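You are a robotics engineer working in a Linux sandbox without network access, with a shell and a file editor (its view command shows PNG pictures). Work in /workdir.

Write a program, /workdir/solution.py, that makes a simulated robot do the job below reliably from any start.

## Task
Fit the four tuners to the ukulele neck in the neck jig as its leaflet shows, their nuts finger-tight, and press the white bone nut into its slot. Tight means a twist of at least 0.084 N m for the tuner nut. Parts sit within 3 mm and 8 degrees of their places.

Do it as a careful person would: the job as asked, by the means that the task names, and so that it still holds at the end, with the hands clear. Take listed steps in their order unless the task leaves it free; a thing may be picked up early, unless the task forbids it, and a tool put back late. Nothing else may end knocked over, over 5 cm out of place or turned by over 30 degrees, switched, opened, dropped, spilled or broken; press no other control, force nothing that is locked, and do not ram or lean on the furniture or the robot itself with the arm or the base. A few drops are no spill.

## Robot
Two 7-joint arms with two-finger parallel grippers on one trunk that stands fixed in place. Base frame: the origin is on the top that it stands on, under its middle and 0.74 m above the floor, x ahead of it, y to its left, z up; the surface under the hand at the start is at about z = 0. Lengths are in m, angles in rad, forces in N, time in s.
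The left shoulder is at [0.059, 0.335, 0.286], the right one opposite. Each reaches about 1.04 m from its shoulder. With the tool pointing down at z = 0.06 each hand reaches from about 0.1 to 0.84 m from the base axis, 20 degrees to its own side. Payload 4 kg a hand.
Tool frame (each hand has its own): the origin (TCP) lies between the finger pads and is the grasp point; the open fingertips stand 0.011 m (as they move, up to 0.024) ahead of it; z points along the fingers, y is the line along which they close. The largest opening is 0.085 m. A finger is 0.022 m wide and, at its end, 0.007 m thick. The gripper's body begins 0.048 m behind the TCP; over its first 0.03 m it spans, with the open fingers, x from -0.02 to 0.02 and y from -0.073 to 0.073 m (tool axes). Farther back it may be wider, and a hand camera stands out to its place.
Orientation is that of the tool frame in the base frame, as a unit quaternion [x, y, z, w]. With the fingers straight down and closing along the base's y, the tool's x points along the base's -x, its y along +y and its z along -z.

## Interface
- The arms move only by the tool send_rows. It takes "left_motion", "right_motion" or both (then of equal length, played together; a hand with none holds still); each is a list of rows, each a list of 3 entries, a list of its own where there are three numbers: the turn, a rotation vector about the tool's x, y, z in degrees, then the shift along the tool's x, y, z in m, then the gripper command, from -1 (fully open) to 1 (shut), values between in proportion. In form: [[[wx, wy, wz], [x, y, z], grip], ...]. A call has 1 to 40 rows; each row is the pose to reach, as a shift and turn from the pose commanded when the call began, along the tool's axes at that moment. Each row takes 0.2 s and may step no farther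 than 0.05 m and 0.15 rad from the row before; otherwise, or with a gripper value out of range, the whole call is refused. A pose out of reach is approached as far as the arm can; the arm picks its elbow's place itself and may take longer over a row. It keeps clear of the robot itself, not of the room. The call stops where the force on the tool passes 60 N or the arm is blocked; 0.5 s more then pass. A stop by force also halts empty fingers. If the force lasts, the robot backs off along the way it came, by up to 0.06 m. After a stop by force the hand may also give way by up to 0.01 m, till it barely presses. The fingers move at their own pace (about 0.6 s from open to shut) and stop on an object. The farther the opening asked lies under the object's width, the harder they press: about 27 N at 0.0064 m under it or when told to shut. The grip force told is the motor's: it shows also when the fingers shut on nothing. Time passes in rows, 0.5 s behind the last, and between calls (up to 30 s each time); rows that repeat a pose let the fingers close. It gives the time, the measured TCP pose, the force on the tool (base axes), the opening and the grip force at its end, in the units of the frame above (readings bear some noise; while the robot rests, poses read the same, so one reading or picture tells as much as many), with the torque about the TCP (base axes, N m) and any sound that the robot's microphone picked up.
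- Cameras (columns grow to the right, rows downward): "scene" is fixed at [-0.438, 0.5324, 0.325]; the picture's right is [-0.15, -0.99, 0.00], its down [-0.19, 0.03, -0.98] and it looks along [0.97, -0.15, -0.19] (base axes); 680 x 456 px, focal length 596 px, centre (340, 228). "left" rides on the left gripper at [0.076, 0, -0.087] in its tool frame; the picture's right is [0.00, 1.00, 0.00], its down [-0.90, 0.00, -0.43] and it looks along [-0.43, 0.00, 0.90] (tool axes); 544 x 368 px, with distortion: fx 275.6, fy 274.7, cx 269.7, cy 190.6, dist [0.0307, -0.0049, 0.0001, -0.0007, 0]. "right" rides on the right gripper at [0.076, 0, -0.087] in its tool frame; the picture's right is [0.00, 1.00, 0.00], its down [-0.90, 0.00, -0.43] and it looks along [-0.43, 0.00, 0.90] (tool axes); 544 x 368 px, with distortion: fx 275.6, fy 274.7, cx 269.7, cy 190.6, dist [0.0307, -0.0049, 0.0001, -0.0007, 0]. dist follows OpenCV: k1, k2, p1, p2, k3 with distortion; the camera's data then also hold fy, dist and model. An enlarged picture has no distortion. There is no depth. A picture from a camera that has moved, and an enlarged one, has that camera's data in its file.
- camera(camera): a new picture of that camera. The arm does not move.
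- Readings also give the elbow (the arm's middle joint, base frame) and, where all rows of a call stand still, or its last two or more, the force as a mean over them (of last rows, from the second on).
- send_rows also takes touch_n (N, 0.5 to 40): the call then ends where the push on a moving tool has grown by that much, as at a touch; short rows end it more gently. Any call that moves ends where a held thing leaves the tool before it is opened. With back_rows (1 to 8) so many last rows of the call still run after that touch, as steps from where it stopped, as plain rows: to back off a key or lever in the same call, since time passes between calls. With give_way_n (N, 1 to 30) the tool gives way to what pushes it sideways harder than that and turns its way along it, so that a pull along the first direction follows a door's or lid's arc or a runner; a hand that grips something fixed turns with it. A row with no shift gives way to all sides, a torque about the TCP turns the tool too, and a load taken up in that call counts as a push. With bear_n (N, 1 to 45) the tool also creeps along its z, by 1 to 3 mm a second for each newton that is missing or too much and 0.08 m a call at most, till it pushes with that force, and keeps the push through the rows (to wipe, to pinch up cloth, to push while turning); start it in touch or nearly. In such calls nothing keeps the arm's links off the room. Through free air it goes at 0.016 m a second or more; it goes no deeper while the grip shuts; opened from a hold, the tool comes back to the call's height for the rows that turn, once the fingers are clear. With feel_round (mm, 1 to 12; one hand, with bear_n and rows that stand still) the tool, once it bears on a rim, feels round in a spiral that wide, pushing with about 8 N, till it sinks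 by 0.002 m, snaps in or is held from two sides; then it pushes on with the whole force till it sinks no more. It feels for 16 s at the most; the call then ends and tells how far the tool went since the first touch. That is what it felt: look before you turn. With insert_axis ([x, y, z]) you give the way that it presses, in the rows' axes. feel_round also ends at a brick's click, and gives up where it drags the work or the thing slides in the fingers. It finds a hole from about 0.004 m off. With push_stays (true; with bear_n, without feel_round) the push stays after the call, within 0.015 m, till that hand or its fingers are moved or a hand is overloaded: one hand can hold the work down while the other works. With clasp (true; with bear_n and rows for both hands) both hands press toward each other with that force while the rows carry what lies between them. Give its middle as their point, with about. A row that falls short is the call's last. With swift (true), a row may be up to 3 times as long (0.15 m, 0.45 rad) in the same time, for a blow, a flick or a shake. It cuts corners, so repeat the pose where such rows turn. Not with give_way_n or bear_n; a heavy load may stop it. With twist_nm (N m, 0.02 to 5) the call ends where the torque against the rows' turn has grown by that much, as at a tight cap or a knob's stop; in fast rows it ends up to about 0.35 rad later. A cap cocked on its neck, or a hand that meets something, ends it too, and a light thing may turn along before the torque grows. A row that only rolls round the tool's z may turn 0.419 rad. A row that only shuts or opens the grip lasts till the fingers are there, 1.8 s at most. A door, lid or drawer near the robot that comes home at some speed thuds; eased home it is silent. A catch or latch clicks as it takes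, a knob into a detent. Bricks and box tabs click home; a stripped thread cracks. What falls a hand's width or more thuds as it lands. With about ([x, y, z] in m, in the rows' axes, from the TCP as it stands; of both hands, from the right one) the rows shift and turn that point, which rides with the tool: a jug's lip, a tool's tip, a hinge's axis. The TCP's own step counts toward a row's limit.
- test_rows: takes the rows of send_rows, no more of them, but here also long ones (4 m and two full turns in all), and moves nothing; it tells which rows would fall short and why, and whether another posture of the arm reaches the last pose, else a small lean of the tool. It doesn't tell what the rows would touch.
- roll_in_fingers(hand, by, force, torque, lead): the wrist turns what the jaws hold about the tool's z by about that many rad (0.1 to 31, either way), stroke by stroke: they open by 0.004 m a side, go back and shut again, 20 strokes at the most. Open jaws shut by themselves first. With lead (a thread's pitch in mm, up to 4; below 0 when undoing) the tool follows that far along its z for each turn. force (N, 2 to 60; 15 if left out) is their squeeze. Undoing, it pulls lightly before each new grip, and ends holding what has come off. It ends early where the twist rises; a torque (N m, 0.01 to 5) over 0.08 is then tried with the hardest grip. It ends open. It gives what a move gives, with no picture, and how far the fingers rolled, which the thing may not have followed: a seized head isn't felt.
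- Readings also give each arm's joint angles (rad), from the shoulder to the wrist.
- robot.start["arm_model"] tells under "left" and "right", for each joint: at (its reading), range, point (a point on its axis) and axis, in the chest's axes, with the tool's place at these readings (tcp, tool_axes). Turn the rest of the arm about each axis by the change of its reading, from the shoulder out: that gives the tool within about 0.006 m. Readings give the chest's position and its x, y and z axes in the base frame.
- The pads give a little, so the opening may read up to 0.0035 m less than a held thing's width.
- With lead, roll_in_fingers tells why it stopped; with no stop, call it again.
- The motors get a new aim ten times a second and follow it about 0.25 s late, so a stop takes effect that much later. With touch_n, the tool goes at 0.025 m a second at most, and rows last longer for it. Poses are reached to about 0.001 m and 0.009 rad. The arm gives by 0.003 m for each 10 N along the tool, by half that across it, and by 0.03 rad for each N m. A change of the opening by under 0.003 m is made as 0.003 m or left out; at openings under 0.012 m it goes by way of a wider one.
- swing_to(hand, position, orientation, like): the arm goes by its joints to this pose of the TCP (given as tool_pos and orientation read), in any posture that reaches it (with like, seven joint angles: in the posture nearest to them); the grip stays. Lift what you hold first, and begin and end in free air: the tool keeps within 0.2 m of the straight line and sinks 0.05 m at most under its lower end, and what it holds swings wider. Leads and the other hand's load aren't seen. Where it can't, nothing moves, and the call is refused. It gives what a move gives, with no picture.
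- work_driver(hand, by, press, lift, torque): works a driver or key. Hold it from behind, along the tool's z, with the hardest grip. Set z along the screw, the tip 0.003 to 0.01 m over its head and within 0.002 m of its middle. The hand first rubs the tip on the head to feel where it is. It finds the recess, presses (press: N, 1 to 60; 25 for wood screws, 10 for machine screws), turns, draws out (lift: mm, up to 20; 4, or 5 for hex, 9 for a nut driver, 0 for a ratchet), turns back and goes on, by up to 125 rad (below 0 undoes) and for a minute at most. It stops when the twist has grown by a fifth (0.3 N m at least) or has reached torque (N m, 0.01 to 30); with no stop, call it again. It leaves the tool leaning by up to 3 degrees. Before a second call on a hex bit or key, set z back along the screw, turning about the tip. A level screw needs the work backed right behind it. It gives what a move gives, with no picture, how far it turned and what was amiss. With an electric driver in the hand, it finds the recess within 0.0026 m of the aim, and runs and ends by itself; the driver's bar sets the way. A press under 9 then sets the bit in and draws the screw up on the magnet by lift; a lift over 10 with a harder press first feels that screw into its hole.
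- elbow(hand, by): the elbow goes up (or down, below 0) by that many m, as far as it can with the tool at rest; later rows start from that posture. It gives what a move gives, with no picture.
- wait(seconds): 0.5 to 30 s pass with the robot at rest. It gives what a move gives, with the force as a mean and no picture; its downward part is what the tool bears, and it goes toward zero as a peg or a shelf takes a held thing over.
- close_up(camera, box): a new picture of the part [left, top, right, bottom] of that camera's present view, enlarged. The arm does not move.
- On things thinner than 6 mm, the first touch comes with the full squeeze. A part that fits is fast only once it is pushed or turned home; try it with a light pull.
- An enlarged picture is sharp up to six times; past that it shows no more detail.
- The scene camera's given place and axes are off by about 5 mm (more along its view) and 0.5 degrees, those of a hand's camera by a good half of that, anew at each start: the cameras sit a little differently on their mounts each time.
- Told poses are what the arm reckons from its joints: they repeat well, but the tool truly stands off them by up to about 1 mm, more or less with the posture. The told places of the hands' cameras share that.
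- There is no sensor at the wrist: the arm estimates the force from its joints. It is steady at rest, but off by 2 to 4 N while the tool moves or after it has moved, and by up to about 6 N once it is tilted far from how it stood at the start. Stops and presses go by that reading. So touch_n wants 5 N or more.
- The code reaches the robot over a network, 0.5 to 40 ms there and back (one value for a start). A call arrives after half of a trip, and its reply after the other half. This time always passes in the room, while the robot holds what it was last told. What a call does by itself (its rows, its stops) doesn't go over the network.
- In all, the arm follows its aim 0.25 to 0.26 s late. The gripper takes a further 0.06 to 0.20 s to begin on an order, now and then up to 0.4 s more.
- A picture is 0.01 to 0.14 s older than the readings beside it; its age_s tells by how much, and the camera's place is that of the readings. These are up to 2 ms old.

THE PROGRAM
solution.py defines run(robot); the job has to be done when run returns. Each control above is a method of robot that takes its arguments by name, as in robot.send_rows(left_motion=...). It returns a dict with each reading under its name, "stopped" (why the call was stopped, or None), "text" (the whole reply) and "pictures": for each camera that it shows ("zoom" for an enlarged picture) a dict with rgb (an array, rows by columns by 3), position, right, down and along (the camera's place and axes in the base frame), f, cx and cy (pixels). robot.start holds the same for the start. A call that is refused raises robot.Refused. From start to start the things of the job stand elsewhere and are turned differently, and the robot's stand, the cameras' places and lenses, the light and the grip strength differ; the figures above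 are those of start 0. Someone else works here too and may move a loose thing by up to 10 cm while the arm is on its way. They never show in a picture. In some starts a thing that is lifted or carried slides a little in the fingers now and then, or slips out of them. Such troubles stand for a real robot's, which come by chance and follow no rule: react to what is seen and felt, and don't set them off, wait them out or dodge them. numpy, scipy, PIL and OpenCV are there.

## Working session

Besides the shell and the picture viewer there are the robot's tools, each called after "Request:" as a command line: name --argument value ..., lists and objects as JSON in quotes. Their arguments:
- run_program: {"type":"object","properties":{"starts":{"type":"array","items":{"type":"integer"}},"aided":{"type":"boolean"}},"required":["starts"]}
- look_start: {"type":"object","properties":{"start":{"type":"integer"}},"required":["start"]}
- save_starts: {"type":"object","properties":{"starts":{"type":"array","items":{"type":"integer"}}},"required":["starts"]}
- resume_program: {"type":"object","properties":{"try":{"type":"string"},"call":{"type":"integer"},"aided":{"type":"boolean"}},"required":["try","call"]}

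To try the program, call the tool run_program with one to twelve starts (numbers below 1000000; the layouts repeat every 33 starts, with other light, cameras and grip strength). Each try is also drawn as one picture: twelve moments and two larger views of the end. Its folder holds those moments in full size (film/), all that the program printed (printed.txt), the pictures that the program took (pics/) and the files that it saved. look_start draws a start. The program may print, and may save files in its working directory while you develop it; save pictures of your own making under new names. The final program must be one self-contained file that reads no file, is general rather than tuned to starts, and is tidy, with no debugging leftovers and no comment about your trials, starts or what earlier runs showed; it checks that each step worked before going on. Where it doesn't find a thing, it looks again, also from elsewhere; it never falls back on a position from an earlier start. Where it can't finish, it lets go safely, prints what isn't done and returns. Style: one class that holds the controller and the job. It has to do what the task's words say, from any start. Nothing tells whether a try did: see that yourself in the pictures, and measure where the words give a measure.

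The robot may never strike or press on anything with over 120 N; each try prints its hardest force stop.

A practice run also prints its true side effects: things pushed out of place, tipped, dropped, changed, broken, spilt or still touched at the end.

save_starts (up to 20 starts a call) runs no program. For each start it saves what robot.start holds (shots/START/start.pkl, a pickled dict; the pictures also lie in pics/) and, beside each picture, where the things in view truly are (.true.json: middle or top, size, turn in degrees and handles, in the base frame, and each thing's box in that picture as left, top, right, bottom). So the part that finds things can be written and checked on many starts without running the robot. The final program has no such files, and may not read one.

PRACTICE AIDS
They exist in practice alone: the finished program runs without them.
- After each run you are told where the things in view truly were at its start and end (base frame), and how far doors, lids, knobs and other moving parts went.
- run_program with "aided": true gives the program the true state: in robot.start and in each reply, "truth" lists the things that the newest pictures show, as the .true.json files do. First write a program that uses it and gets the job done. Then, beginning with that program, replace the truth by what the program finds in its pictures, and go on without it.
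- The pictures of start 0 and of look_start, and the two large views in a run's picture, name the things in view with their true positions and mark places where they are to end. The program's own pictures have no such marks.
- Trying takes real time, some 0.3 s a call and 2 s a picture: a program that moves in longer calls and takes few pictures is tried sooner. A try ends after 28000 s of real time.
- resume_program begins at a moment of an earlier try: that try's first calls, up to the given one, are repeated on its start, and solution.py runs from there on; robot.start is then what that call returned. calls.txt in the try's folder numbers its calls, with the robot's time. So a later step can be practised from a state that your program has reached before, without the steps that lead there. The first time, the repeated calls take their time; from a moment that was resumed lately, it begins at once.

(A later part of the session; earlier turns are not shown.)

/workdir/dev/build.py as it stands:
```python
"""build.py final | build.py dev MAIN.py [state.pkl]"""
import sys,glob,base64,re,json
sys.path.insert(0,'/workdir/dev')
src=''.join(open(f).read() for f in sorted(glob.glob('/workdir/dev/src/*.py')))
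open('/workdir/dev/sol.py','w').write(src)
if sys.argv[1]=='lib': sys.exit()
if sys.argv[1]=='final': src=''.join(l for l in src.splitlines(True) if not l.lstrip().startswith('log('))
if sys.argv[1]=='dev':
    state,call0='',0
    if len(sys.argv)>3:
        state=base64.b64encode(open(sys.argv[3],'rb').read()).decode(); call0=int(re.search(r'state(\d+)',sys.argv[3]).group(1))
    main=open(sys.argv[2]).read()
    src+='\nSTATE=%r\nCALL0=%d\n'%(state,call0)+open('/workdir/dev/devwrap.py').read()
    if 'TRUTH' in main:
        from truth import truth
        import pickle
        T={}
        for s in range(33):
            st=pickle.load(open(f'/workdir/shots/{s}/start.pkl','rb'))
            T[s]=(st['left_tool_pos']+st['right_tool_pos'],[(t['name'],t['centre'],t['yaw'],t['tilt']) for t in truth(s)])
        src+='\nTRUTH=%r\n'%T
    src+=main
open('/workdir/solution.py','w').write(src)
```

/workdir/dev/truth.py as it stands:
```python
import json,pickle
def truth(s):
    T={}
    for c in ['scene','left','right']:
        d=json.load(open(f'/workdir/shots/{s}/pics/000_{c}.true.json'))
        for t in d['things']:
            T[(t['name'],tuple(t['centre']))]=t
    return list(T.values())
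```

```bash
cd /workdir; cat dev/devwrap.py; cat dev/an.py; cat dev/dr.py; cat dev/util.py; cat dev/pv.py; ls runs | tail -30; df -h /workdir | tail -1
```

```text
# ======================= development wrapper (never in the final file)
import pickle, time, base64, traceback, json
np.set_printoptions(suppress=True, linewidth=200, precision=4)
LOG = open('log.txt', 'w')
def log(*a):
    print(*a, file=LOG); LOG.flush()
class Spy:
    def __init__(s, robot):
        s._r = robot; s.start = robot.start; s.Refused = robot.Refused; s.n = CALL0
    def __getattr__(s, name):
        f = getattr(s._r, name)
        def g(**k):
            s.n += 1
            try: o = f(**k)
            except Exception as e:
                log('#%d %s REFUSED %s' % (s.n, name, e)); raise
            if 'truth' in o and name in ('close_up', 'camera'): s.truth = o['truth']
            if name == 'close_up': return o
            h = k.get('hand') or ('left' if 'left_motion' in k else 'right')
            if name == 'wait': h = getattr(s, 'h', 'left')
            s.h = h
            extra = {a: b for a, b in k.items() if a not in ('hand', 'left_motion', 'right_motion', 'position', 'orientation', 'like')}
            if h + '_tool_pos' in o:
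                known = ('time', 'left_', 'right_', 'chest', 'truth')
                rest = ' / '.join(l for l in o['text'].split('\n') if l.strip() and not l.startswith(known) and 'joints allow' not in l)
                log('#%d t%.1f %s %s n%d %s p%s F%s T%s w%.4f f%.0f q%s %s' % (s.n, o['time'], name[:5], h[0], len(k.get(h + '_motion', [])), extra or '', o[h + '_tool_pos'], o[h + '_contact_force'], o[h + '_wrist_torque'] if extra else '', o[h + '_width'], o[h + '_finger_force'], np.round(o[h + '_joint angles'], 2).tolist(), rest[:400]))
            else: log('#%d %s %s' % (s.n, name, o['text'][:600]))
            return o
        return g
class Dev(UkuleleFitter):
    def snap(s, hand, *box):
        v = UkuleleFitter.snap(s, hand, *box)
        names = [f.name for f in traceback.extract_stack() if f.name not in ('snap', 'look', '<lambda>', '<listcomp>')]
        name = 'v%04d_%s' % (s.robot.n, names[-1])
        d = dict(v.__dict__); d['rgb'] = cv2.imencode('.png', v.rgb.astype(np.uint8)[:, :, ::-1])[1]; d['hand'] = hand
        d['truth'] = self_truth = s.robot.__dict__.get('truth')
        for t in self_truth or []:
            c = np.array(t.get('centre', t.get('middle', [9, 9, 9])))
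            if gap(c, v.tcp) < (0.06 if 'neck' in t['name'] else 0.022): log('   truth', {k: b for k, b in t.items() if k not in ('box', 'size', 'handles', 'boxes')}, 'rel tcp', (c - v.tcp) @ v.tool * 1000)
        pickle.dump(d, open(name + '.pkl', 'wb')); log('#%d picture %s' % (s.robot.n, name))
        return v
    def pinpoint(s, hand, thing):
        before = thing.pose.copy(); ok = UkuleleFitter.pinpoint(s, hand, thing); log('pinpoint', thing.name, ok, before, thing.pose, '' if thing.part.ready else thing.part.fallen); return ok
    def look_further(s):
        UkuleleFitter.look_further(s); log('known', s.brief())
    def brief(s):
        return ' '.join('%s%s:%.2f(%.3f,%.3f,%.0f)' % (t.name[:2], '' if t.part.ready else t.part.fallen, t.score, *t.pose[:2], t.pose[2] * 1000) for t in s.known)
    def grasp(s, held):
        log('grasp', held.hand, held.name, held.origin[0], 'z axis', held.origin[1][:, 2], 'offset', held.offset * 1000); ok = UkuleleFitter.grasp(s, held); log('grasped', ok); return ok
    def install(s, name, place):
        s.save('before %s %s' % (name, place)); UkuleleFitter.install(s, name, place)
    def put_back(s, held):
        log('PUT BACK', held.name); UkuleleFitter.put_back(s, held)
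    def look_round(s, hand, point):
        UkuleleFitter.look_round(s, hand, point); log('LOOKED ROUND', s.brief())
    def withdraw(s):
        s.save('end'); UkuleleFitter.withdraw(s)
    def save(s, tag):
        d = {k: v for k, v in s.__dict__.items() if k not in ('robot', 'work')}
        d['now'] = {k: v for k, v in d['now'].items() if k not in ('pictures', 'truth')}
        pickle.dump(d, open('state%04d.pkl' % s.robot.n, 'wb')); log('== state', s.robot.n, tag)
def make(robot):
    spy = Spy(robot)
    if STATE:
        d = Dev.__new__(Dev); d.held = None; d.snapped = False; d.__dict__.update(pickle.loads(base64.b64decode(STATE))); d.robot = spy
        for k, b in dict(dismissed=[], dropped=set(), vacated=[], shaken=False).items(): d.__dict__.setdefault(k, b)
        d.held = None
        for t in d.known + d.fitted:
            p = t.__dict__.get('part')
            t.part = KINDS[t.name] if p is None or p.ready else [q for q in [*FALLEN.values(), UPSIDE_DOWN] if q.outline.shape == p.outline.shape and np.allclose(q.outline, p.outline)][0]
        for t, (n, p) in zip(d.fitted, STEPS): t.__dict__.setdefault('place', p)
        return d
    return Dev(spy)
"""compact anomalies of runs"""
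import sys,re
for d in sys.argv[1:]:
    out=[];last=0;t=0
    for l in open(d+'/log.txt'):
        m=re.match(r'#(\d+)(?: t([\d.]+))?',l)
        if m: last=int(m.group(1)); t=m.group(2) or t
        if l.startswith('== state'): out.append('|'+l.split()[2]+(l.split()[4][0].upper() if 'before' in l and 'neck' in l else l.split()[4][0] if 'before' in l else 'end'))
        elif 'REFUSED' in l: out.append('ref')
        elif 'left the tool' in l and not re.search(r'w0.01[123]\d f0',l): out.append('LOST#%d'%last)
        elif l.startswith('PUT BACK'): out.append('BACK#%d'%last)
        elif l.startswith('grasped False'): out.append('miss')
        elif l.startswith('pinpoint') and 'False' in l: out.append('gone')
        elif l.startswith('felt'): out.append('felt')
        elif l.startswith('known'): out.append('L')
        elif l.startswith('Traceback'): out.append('CRASH')
        elif l.startswith('EV '): out.append('<'+l[3:].strip()+'>')
        elif m and 'F[' in l:
            F=[float(x) for x in re.search(r'F\[([^]]*)\]',l).group(1).split(',')]
            if max(map(abs,F))>26 and 'bear_n' not in l or 'blocked' in l or 'passed 60' in l: out.append('FORCE#%d'%last)
    s=[];
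    for o in out:
        if s and s[-1][0]==o: s[-1][1]+=1
        else: s.append([o,1])
    print(d.split('/')[-1],'t',t,' '.join(o+('x%d'%n if n>1 else '') for o,n in s)[:int(900)])
import sys,re
for d in sys.argv[1:]:
    print('=====',d,end=''); on=False
    for l in open(d+'/log.txt'):
        l=l.rstrip()
        if l.startswith('EV drop'): on=True; print('\n'+l[3:],end=': ')
        elif not on: continue
        elif 'picture' in l and 'look_round' in l: print('R'+l.split()[0],end=' '); 
        elif 'picture' in l: pic=l.split()[0]
        elif l.startswith('pinpoint'):
            a=re.findall(r'\[([^]]*)\]',l)[-1].split(); a=[float(x) for x in a]
            print('P%s%s'%(pic,'(z%.0f%s%s)'%(a[2]*1000,' t%.1f'%(a[4]**2+a[5]**2)**.5 if len(a)>4 and (a[4] or a[5]) else '',' fallen' if l.endswith('True') else '') if ' True [' in l else 'NO'),end=' ')
        elif l.startswith('grasped'): print('G' if 'True' in l else 'MISS',end=' ')
        elif l.startswith('EV right'): print('RIGHT(%s %s'%(l.split()[-1],'f' if 'True' in l else 'move'),end=' ')
        elif l.startswith('EV '): print('<'+re.sub(r'\s+',' ',re.sub(r'\.\d*','',l[3:]))+'>',end=' ')
        elif l.startswith('known'): print('L',end='')
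        elif l.startswith('== state'): print('|'+l.split()[2]+l.split()[4][0] if 'before' in l else '',end=' ')
        elif l.startswith('Traceback'): print('CRASH',end='')
        elif 'REFUSED' in l: print('ref',end=' ')
        elif 'out of reach' in l: print('short'+l.split()[0],end=' ')
        elif 'left the tool' in l: print('lost'+l.split()[0],end=' ')
    print()
import sys,pickle,glob,os,time,re
sys.path.insert(0,'/workdir/dev')
os.system('python3 /workdir/dev/build.py lib')
from sol import *
from truth import truth
np.set_printoptions(suppress=True,linewidth=200,precision=4)
def load(f):
    d=pickle.load(open(f,'rb')); d['rgb']=cv2.imdecode(d['rgb'],1)[:,:,::-1].astype(np.float32); d['name']=f.split('runs/')[-1][:-4]
    return SimpleNamespace(**d)
def state(f):
    u=UkuleleFitter.__new__(UkuleleFitter); u.__dict__.update(pickle.load(open(f,'rb')))
    for t,(n,p) in zip(u.fitted,STEPS): t.__dict__.setdefault('place',p)
    for t in u.known+u.fitted: t.part=KINDS[t.name] if t.__dict__.get('part',KINDS[t.name]).ready else FALLEN[t.name]
    return u
def fresh(s):
    return UkuleleFitter(SimpleNamespace(start=pickle.load(open(f'/workdir/shots/{s}/start.pkl','rb'))))
def show(v,outs=(),k=1.0,text=None,mask=False,gain=1.0):
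    im=cv2.resize(np.clip(v.rgb*gain,0,255).astype(np.uint8)[:,:,::-1],None,fx=k,fy=k,interpolation=cv2.INTER_CUBIC if k>=1 else cv2.INTER_AREA)
    if mask:
        u,w=np.meshgrid(np.arange(4,v.size[0]-4,5),np.arange(4,v.size[1]-4,5)); px=np.stack([u,w],-1)
        for p in px[~visible(v,unproject(v,px,0.))]: cv2.circle(im,(int(p[0]*k),int(p[1]*k)),0,(0,0,255),-1)
    for n,E in enumerate(outs):
        for p in project(v,E[:,:3]):
            if np.all(np.abs(p)<1e4): cv2.circle(im,tuple(np.round((p+0.5)*k-0.5).astype(int).tolist()),0 if k<1.3 else 1,[(0,255,0),(255,255,0),(255,0,255),(0,0,255)][n%4],-1)
    cv2.putText(im,text if text is not None else getattr(v,'name',''),(3,13),0,0.42,(0,255,255),1)
    return im
def sheet(ims,cols,out='/workdir/dev/m.png'):
    h=max(i.shape[0] for i in ims); w=max(i.shape[1] for i in ims); rows=(len(ims)+cols-1)//cols
    W=np.zeros((rows*h,cols*w,3),np.uint8)
    for k,i in enumerate(ims): W[k//cols*h:k//cols*h+i.shape[0],k%cols*w:k%cols*w+i.shape[1]]=i
    cv2.imwrite(out,W)
if __name__=='__main__':
    sheet([show(load(f),k=float(sys.argv[2])) for f in sys.argv[3:]],int(sys.argv[1]))
"""pv.py cols scale run:call ... : pinpoint pictures with the measured outline, and the following grasp"""
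import sys; sys.path.insert(0,'/workdir/dev')
from util import *
ims=[]
for a in sys.argv[3:]:
    r,n=a.split(':'); d=glob.glob('/workdir/runs/'+r.replace('.','_start'))[0]; f=glob.glob(d+'/v%04d_*'%int(n))[0]; v=load(f)
    L=open(d+'/log.txt').read().split('\n'); i=[k for k,l in enumerate(L) if l.startswith('#%d picture'%int(n))][0]; outs=[]; txt=a
    for l in L[i+1:i+22]:
        if l.startswith('pinpoint') and not outs:
            name=re.match(r'pinpoint (.*?) (True|False)',l).group(1); pose=np.array(re.findall(r'\[([^]]*)\]',l)[-1].split(),float)
            part=FALLEN[name] if l.endswith('True') and name in FALLEN else KINDS[name]; outs.append(placed(part.outline,pose)); txt+=' z%.0f'%(pose[2]*1000)+(' NO' if ' False [' in l else '')
        elif l.startswith('forms'): txt+=l[5:]
        elif l.startswith('grasp ') and len(outs)==1:
            p=np.array(re.findall(r'\[([^]]*)\]',l)[0].split(),float); gz=p[2]
        elif 'touch_n' in l and 'gz' in globals(): txt+=' short%.0f'%(1000*(float(re.search(r'p\[[^,]*, [^,]*, ([^]]*)\]',l).group(1))-gz)); del gz
        elif re.search(r' f[2-4]\d',l) and 'w=' not in txt: txt+=' w='+re.search(r'w0.0(\d+)',l).group(1)
        elif 'picture' in l and outs: break
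    ims.append(show(v,outs,k=float(sys.argv[2]),text=txt))
sheet(ims,int(sys.argv[1]))
028_start41
028_start44
028_start46
028_start50
028_start51
028_start52
028_start54
028_start59
028_start60
028_start62
028_start63
029_start36
029_start44
029_start59
029_start63
030_start36
030_start63
031_start36
031_start59
031_start63
032_start36
032_start41
032_start44
032_start45
032_start46
032_start51
032_start54
032_start59
032_start60
032_start63
/dev/vda        252G  5.2G   77G   7% /
```

```bash
cd /workdir; python3 dev/dr.py runs/032_start{59,63,41,44,46} | cut -c1-420; python3 dev/an.py runs/028_start{50,52,62} | cut -c1-700
```

```text
===== runs/032_start59
drop washer 58 -15: R#207 <at 57 -21 37 tilt 0> P#212(z36) G <got 13> 
drop washer 37 10: R#225 <at 39 10 37 tilt 0> P#230(z36) lost#236 G <got 13> 
drop washer -27 46: R#243 <at -44 47 13 tilt 180> P#248(z12) P#254(z12) <rake washer [-51 53 37] [-8 8 0 ] [-6 -7 -0 ]> P#267(z12) MISS P#280(z12) lost#287 MISS P#294(z12) P#300(z12) lost#305 MISS P#313(z12) G <got 78> |326w P#331(z12) MISS P#344(z12) lost#351 MISS P#358(z7 t1.1) P#364(z7 t1.1) <rake washer [-18 80 31] [ 0 24 0] [-23 -1 -7]> LLLLLLLP#397(z7 t1.0) <rake washer [-19 77 31] [ 0 24 0] [-23 -0 -3 ]> LLLLL
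===== runs/032_start63
drop washer -6 -46: R#259 <at -1 -53 13 tilt 0> P#264(z12) P#270(z12) <rake washer [ -0 -52 37] [ 0 -40 0] [40 0 -2]> P#282NO R#285 LLP#296(z7 t1.2) P#302(z7 t1.2) <rake washer [ 1 -80 32] [ 0 -24 0] [22 1 -7]> P#315(z8 t1.2) P#321NO R#324 LP#332NO R#335 LLLLLLLLLLLLLLLLLLLLL<FAILED no washer was found> |398n P#401(z0) G |412n P#415(z0) G |426n P#429(z0) G P#446(z0) G 
drop nut -25 -10: R#455 <at -29 5 39 tilt 180> P#458(z36) P#461(z36) G <got 10> 
drop nut 33 -5: R#470 <at 32 -5 39 tilt 180> P#473(z36) G <got 7> 
drop nut -64 1: R#482 <at -100 -9 7 tilt 90> P#485(z0 fallen) P#488(z0 fallen) G RIGHT(1) f RIGHT(2) f RIGHT(2) f RIGHT(1) f P#520(z0 fallen) G RIGHT(1) f P#534(z0) P#537(z0) G <got 59> 
drop nut 28 -55: R#546 <at 10 -99 7 tilt 90> P#549(z0 fallen) P#552(z0 fallen) G RIGHT(2) f RIGHT(4) f P#571(z0) P#574(z0) G <got 32> |583n P#586(z0) G P#603(z-0) G 
drop bone nut 19 29: R#612 <at -15 84 3 tilt 90> P#615NO R#617 P#620NO R#622 P#625NO R#627 P#630(z-0 fallen) P#633(z-0 fallen) G RIGHT(0) f P#646(z-0) G <got 38> 
drop bone nut 56 -36: R#655 <at 155 -78 3 tilt 90> LLLLLLLP#679(z-0 fallen) P#682(z-0 fallen) G RIGHT(3) f P#696(z-0) G <got 45> 
drop bone nut 89 -2: R#705 <at 89 -2 50 tilt 0> P#708(z44) G <got 7> 
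===== runs/032_start41
drop washer 56 1: R#209 <at 54 2 37 tilt 0> P#214(z36) MISS P#227(z36) G <got 26> 
drop washer 28 0: R#240 <at 28 0 37 tilt 0> P#245(z36) MISS P#258(z36) G <got 26> 
drop washer -34 41: R#271 <at -47 89 1 tilt 0> P#276(z0) lost#281 MISS P#289(z0) lost#296 MISS P#303(z0) lost#309 MISS P#316(z0) G <got 53> |329w P#334(z0) lost#340 MISS P#347(z0) MISS P#360(z0) lost#367 MISS P#374(z0) MISS P#387(z0) G |403n P#406(z0) G |417n P#420(z0) G |431n P#435(z0) G P#450(z0) G 
drop nut -56 22: R#459 <at -56 23 39 tilt 0> P#462(z36) G <got 7> 
drop nut -52 -6: R#471 <at -52 -6 39 tilt 0> P#474(z36) G <got 7> 
drop nut 3 -26: R#483 <at 3 -26 39 tilt 0> P#486(z36) G <got 7> 
drop nut -57 15: R#495 <at -57 15 39 tilt 0> P#498(z36) G <got 7> |507n P#510(z36) G P#525(z-0) G 
drop bone nut 29 15: R#534 <at 47 -11 41 tilt 180> P#537NO R#539 P#542NO R#544 P#547(z36 fallen) P#550(z36 fallen) MISS P#558(z36 fallen) P#561(z36 fallen) <rake bone nut [49 -0 69] [ -0 -12 0] [ 8 -8 -0]> P#571(z36 fallen) MISS P#577(z36 fallen) MISS P#583(z36 fallen) MISS P#589(z36 fallen) MISS LLP#601NO R#603 P#606NO R#608 P#611NO R#613 P#616(z36 fallen) P#619(z36 fallen) MISS LLLLLLLLLLP#655NO R#657 LLLLLLLLLLLLL
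===== runs/032_start44
drop washer -57 -32: R#233 <at -65 -36 13 tilt 180> P#238(z12) <rake washer [-64 -44 37] [ 0 -24 0] [23 -0 -0]> P#253(z12) lost#260 MISS P#267(z12) lost#273 lost#274 MISS P#281(z12) P#287(z12) MISS P#300(z12) MISS P#309(z12) lost#315 MISS P#322(z12) P#328(z12) lost#334 MISS P#342(z12) G <got 117> 
drop washer -26 45: R#355 <at -83 54 1 tilt 0> P#360(z0) G <got 13> 
drop washer -24 9: R#373 P#378(z38 t0.2) P#384(z38 t0.3) G <got 21> |399w P#404(z36) P#410(z36) MISS P#423(z36) MISS P#437(z36) lost#443 lost#445 MISS P#451(z36) MISS P#464(z36) MISS P#477(z36) MISS P#490(z36) MISS P#503(z36) P#509(z36) G |525n P#528(z0) G |539n P#542(z0) G lost#547 R#550 |550n P#553(z0) G |564n P#570(z0) G P#584NO R#586 P#589(z0) P#592(z0) G 
drop nut 60 35: R#601 <at 64 41 15 tilt 180> P#604(z15) <rake nut [57 45 45 ] [-0 12 0] [-12 0 -5]> P#613(z15) P#617(z15) MISS P#623(z15) <rake nut [63 49 45 ] [-0 12 0] [-9 1 -2]> P#633(z15) G <got 36> 
drop nut -30 -50: R#642 <at -30 -86 3 tilt 180> P#645(z0) G <got 7> 
drop nut 54 -35: R#654 <at 103 -49 3 tilt 180> P#657(z0) <rake nut [102 -55 30 ] [ 0 -24 0] [23 1 0]> P#667(z0) G <got 17> 
drop nut 58 -8: R#676 <at 45 -8 39 tilt 180> P#679(z36) G <got 7> |688n P#691(z36) G P#705(z-0) G 
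drop bone nut 69 -20: R#714 <at 69 -92 3 tilt 90> P#717(z-0 fallen) <rake bone nut [ 68 -91 29 ] [ 0 -12 0] [11 3 0]> P#727(z-0 fallen) G RIGHT(2) f RIGHT(3) f P#746(z-0) G <got 36> 
drop bone nut 41 -9: R#755 <at 44 -3 39 tilt 90> P#758(z36 fallen) MISS LLLLLLLLLLLLLLLLLLLLLLL<FAILED no bone nut was found> 
===== runs/032_start46
drop washer 46 -49: R#203 <at 46 -49 13 tilt 0> P#208(z12) MISS P#221(z12) P#227(z12) <rake washer [ 49 -54 37] [24 0 0] [16 15 -0]> P#239(z12) MISS P#252(z12) MISS P#265(z12) lost#272 MISS P#279(z12) lost#284 MISS P#292(z12) lost#298 MISS P#305(z12) <rake washer [ 63 -47 37] [ 28 -28 0 ] [39 0 -3]> P#317(z0) P#323(z2 t0.2) <rake washer [ 85 -57 27 ] [ 28 -28 0 ] [40 0 -2]> P#335(z0) P#341(z0) lost#347 MISS P#354(z0)
drop washer -32 17: R#367 <at -51 11 37 tilt 180> P#372(z36) MISS P#385(z36) lost#391 MISS P#398(z36) lost#403 MISS P#411NO R#414 P#419(z0) <rake washer [-86 21 25] [-16 16 0 ] [-21 -0 -0]> P#431(z0) MISS P#445(z0) G <got 86> 
drop washer 10 7: R#458 <at 9 12 37 tilt 0> P#463(z36) MISS P#476(z36) MISS P#490(z36) MISS P#503(z36) P#509(z36) MISS P#522(z36) P#528(z36) G <got 78> |541w P#546(z36) MISS P#559(z36) MISS P#572(z36) lost#579 MISS P#586(z36) MISS P#599(z36) P#605(z36) MISS P#618(z36) P#624(z36) <rake washer [-4 11 61] [ 8 -8 0 ] [12 -0 -0]> P#636(z36) lost#643 MISS P#650(z36) P#656(z36) <rake washer [-2 13 61] [ -0 -12 0] [ 8 -8 -0]
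drop nut 6 -14: R#754 <at 6 -14 39 tilt 0> P#757(z36) G <got 7> 
drop nut 62 16: R#766 <at 50 17 39 tilt 180> P#769(z36) G <got 7> 
drop nut -61 -3: R#778 <at -61 -3 39 tilt 180> P#781(z36) G <got 7> 
drop nut -20 -34: R#790 <at -19 -34 39 tilt 180> P#793(z36) <rake nut [-19 -40 66] [ 16 -16 0 ] [23 0 -3]> P#802(z15) MISS P#810(z15) MISS P#818(z15) MISS P#826(z15) MISS P#834(z15 fallen) MISS P#841NO R#843 P#846NO R#848 P#851(z0 fallen) <rake nut [ 11 -67 37] [ -0 -24 0] [ 17 -17 -3]> P#860(z0) P#863(z0) <rake nut [ 11 -83 30] [-28 -28 0 ] [ 2 -38 0]> P#873(z0) G <got 87> |882n P#885(z0) G P#899(z-0) G 
drop bone nut 38 -15: R#908 <at 35 -2 39 tilt 90> P#911(z36 fallen) MISS P#919(z36 fallen) P#922(z36 fallen) <rake bone nut [53 -6 65] [-8 8 0 ] [-9 0 -0]> P#931(z36 fallen) MISS P#937(z36 fallen) MISS P#943(z36 fallen) MISS P#949(z36 fallen) MISS LP#958(z36 fallen) MISS LLLLLLLLLLLLLLLLLLLLL<FAILED no bone nut was found> 
028_start50 t 637.7 Lx3 |32t |47t felt |63t LOST#70 miss |86t LOST#93 miss gone LOST#106 miss gone LOST#119 miss <right tuner False (array([ 0.2252, -0.0779,  0.    ]), 0)> <right tuner False (array([ 0.2257, -0.079 ,  0.    ]), 0)> <right tuner False (array([ 0.2256, -0.0801,  0.    ]), 0)> <right tuner False (array([ 0.2254, -0.0807,  0.    ]), 0)> <right tuner False (array([ 0.225 , -0.0803,  0.    ]), 0)> <right tuner False (array([ 0.2252, -0.0811,  0.    ]), 0)> <right tuner False (array([ 0.2254, -0.0808,  0.    ]), 0)> <right tuner False (array([ 0.2257, -0.081 ,  0.    ]), 0)> <right tuner False (array([ 0.226 , -0.0818,  0.    ]), 0)> <right tuner False (array([ 0.2258, -0.0829,  0
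028_start52 t 1018.8 Lx3 |34t felt |50t felt |66t LOST#74 miss gone <right tuner True (array([ 0.3951, -0.3045,  0.    ]), 0)> <right tuner True (array([ 0.4108, -0.2769,  0.    ]), 0)> felt |136t <right tuner False (array([ 0.3951, -0.3045,  0.    ]), 4)> feltx2 BACK#185 felt |213N |233w |262w |283w LOST#297 BACK#297 missx2 |594end
028_start62 t 652.6 ref Lx3 |37t |53t |71t |89t <right tuner False (array([ 0.2699, -0.2373,  0.    ]), 3)> felt |124N |144w |166w |187w |217w LOST#249 BACK#249 Lx21 |315end
```

```bash
cd /workdir; ls runs/032_start63 | grep -E "v0(2[789]|3[0-3])"; python3 dev/util.py 4 0.6 runs/032_start63/v0{280,282,294,296,319,321,330,332}_*; grep -E "^washer|^pinpoint washer" runs/032_start63/log.txt | sed -n 5,22p | cut -c1-200
```

```text
v0270_pinpoint_washer.pkl
v0280_pinpoint_washer.pkl
v0282_pinpoint_washer.pkl
v0285_look_round.pkl
v0287_look_further.pkl
v0288_look_further.pkl
v0290_look_further.pkl
v0291_look_further.pkl
v0294_pinpoint_washer.pkl
v0296_pinpoint_washer.pkl
v0300_pinpoint_washer.pkl
v0302_pinpoint_washer.pkl
v0313_pinpoint_washer.pkl
v0315_pinpoint_washer.pkl
v0319_pinpoint_washer.pkl
v0321_pinpoint_washer.pkl
v0324_look_round.pkl
v0326_look_further.pkl
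v0327_look_further.pkl
v0330_pinpoint_washer.pkl
v0332_pinpoint_washer.pkl
v0335_look_round.pkl
v0337_look_further.pkl
v0338_look_further.pkl
washer 0.82 [ 0.4027 -0.0396  0.0145 -0.      0.0566  0.0104]
pinpoint washer True [ 0.4028 -0.0384  0.012   0.    ] [ 0.4029 -0.0396  0.014  -0.      0.      0.    ] 
washer 0.96 [ 0.3892 -0.1706  0.005  -0.      0.1054  0.0242]
pinpoint washer True [ 0.3876 -0.1694  0.012   0.    ] [ 0.389 -0.171  0.006 -0.     0.     0.   ] 
washer 0.97 [ 0.3885 -0.1719  0.0059 -0.      0.0438  0.0463]
pinpoint washer True [ 0.389 -0.171  0.006 -0.     0.     0.   ] [ 0.3885 -0.1719  0.006  -0.      0.      0.    ] 
washer 0.95 [ 0.3863 -0.174   0.0071  0.     -0.0422 -0.1413]
pinpoint washer True [ 0.3885 -0.1719  0.006  -0.      0.      0.    ] [ 0.3864 -0.1738  0.006   0.     -0.     -0.    ] 
washer 0.96 [ 0.3844 -0.1738  0.0064 -0.     -0.0121 -0.0788]
pinpoint washer True [ 0.3864 -0.1738  0.006   0.     -0.     -0.    ] [ 0.3844 -0.1737  0.006  -0.     -0.     -0.    ] 
washer 0.99 [ 0.3843 -0.1735  0.0059  0.     -0.0143 -0.0038]
pinpoint washer True [ 0.3844 -0.1737  0.006  -0.     -0.     -0.    ] [ 0.3843 -0.1734  0.006   0.     -0.     -0.    ] 
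washer 0.88 [ 0.3836 -0.1742  0.0076 -0.      0.0766  0.0884]
pinpoint washer True [ 0.3843 -0.1734  0.006   0.     -0.     -0.    ] [ 0.3838 -0.1739  0.006  -0.      0.      0.    ] 
washer 0.99 [ 0.3839 -0.1742  0.0053  0.     -0.0165  0.1051]
pinpoint washer True [ 0.3838 -0.1739  0.006  -0.      0.      0.    ] [ 0.3841 -0.1741  0.006   0.     -0.      0.    ] 
washer 0.89 [ 0.3723  0.0905  0.0124 -0.      0.0711 -0.0218]
pinpoint washer True [0.3732 0.0911 0.015  0.    ] [ 0.3724  0.0905  0.0119 -0.      0.     -0.    ] 
```

View /workdir/dev/m.png

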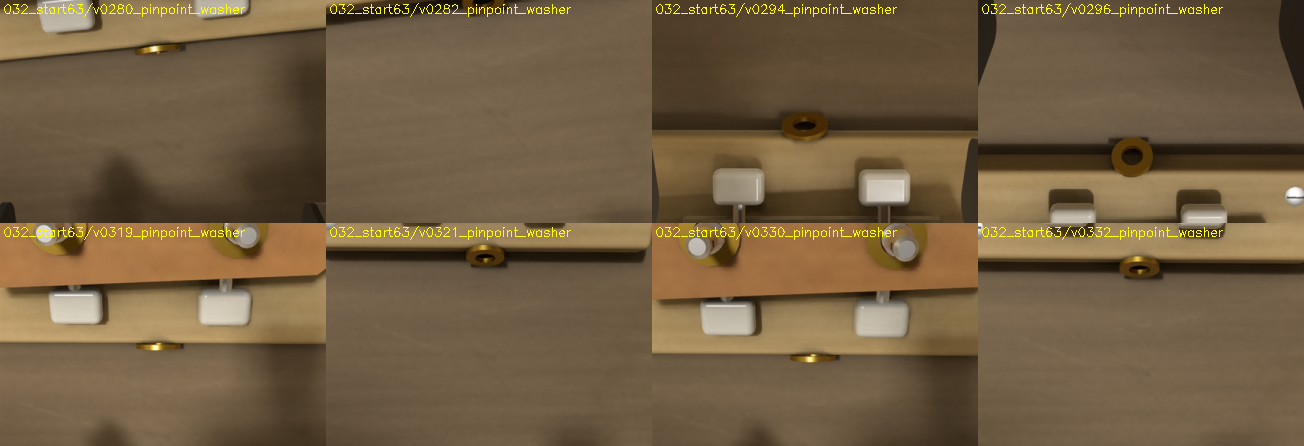

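```bash
cd /workdir; for d in runs/0{0,1,2}*_start*; do [ -f $d/log.txt ] && python3 dev/an.py $d; done 2>/dev/null | grep -E "LOST" | grep -v "EV drop" | grep -v "<drop" | sed -E 's/<[^>]*>//g' | awk '{printf "%s: ", $1; for(i=2;i<=NF;i++){ if($i ~ /^\|/) last=$i; if($i ~ /^LOST/) printf "%s/%s ", last, $i}; print ""}' | cut -c1-200 | tail -40
```

```text
010_start0: |104end/LOST#111 
010_start5: |26end/LOST#33 
012_start5: |42end/LOST#49 
014_start0: |176w/LOST#199 
014_start23: |113w/LOST#138 
014_start5: |36t/LOST#44 |36t/LOST#59 |84t/LOST#95 
016_start23: |208end/LOST#141 
018_start23: |113w/LOST#133 |113w/LOST#167 
019_start23: |289end/LOST#398 
020_start23: |289end/LOST#358 
024_start37: |206w/LOST#264 
024_start53: |62t/LOST#71 |328n/LOST#336 
024_start64: |49t/LOST#70 
028_start50: |63t/LOST#70 |86t/LOST#93 |86t/LOST#106 |86t/LOST#119 
028_start52: |66t/LOST#74 |283w/LOST#297 
028_start62: |217w/LOST#249 
```

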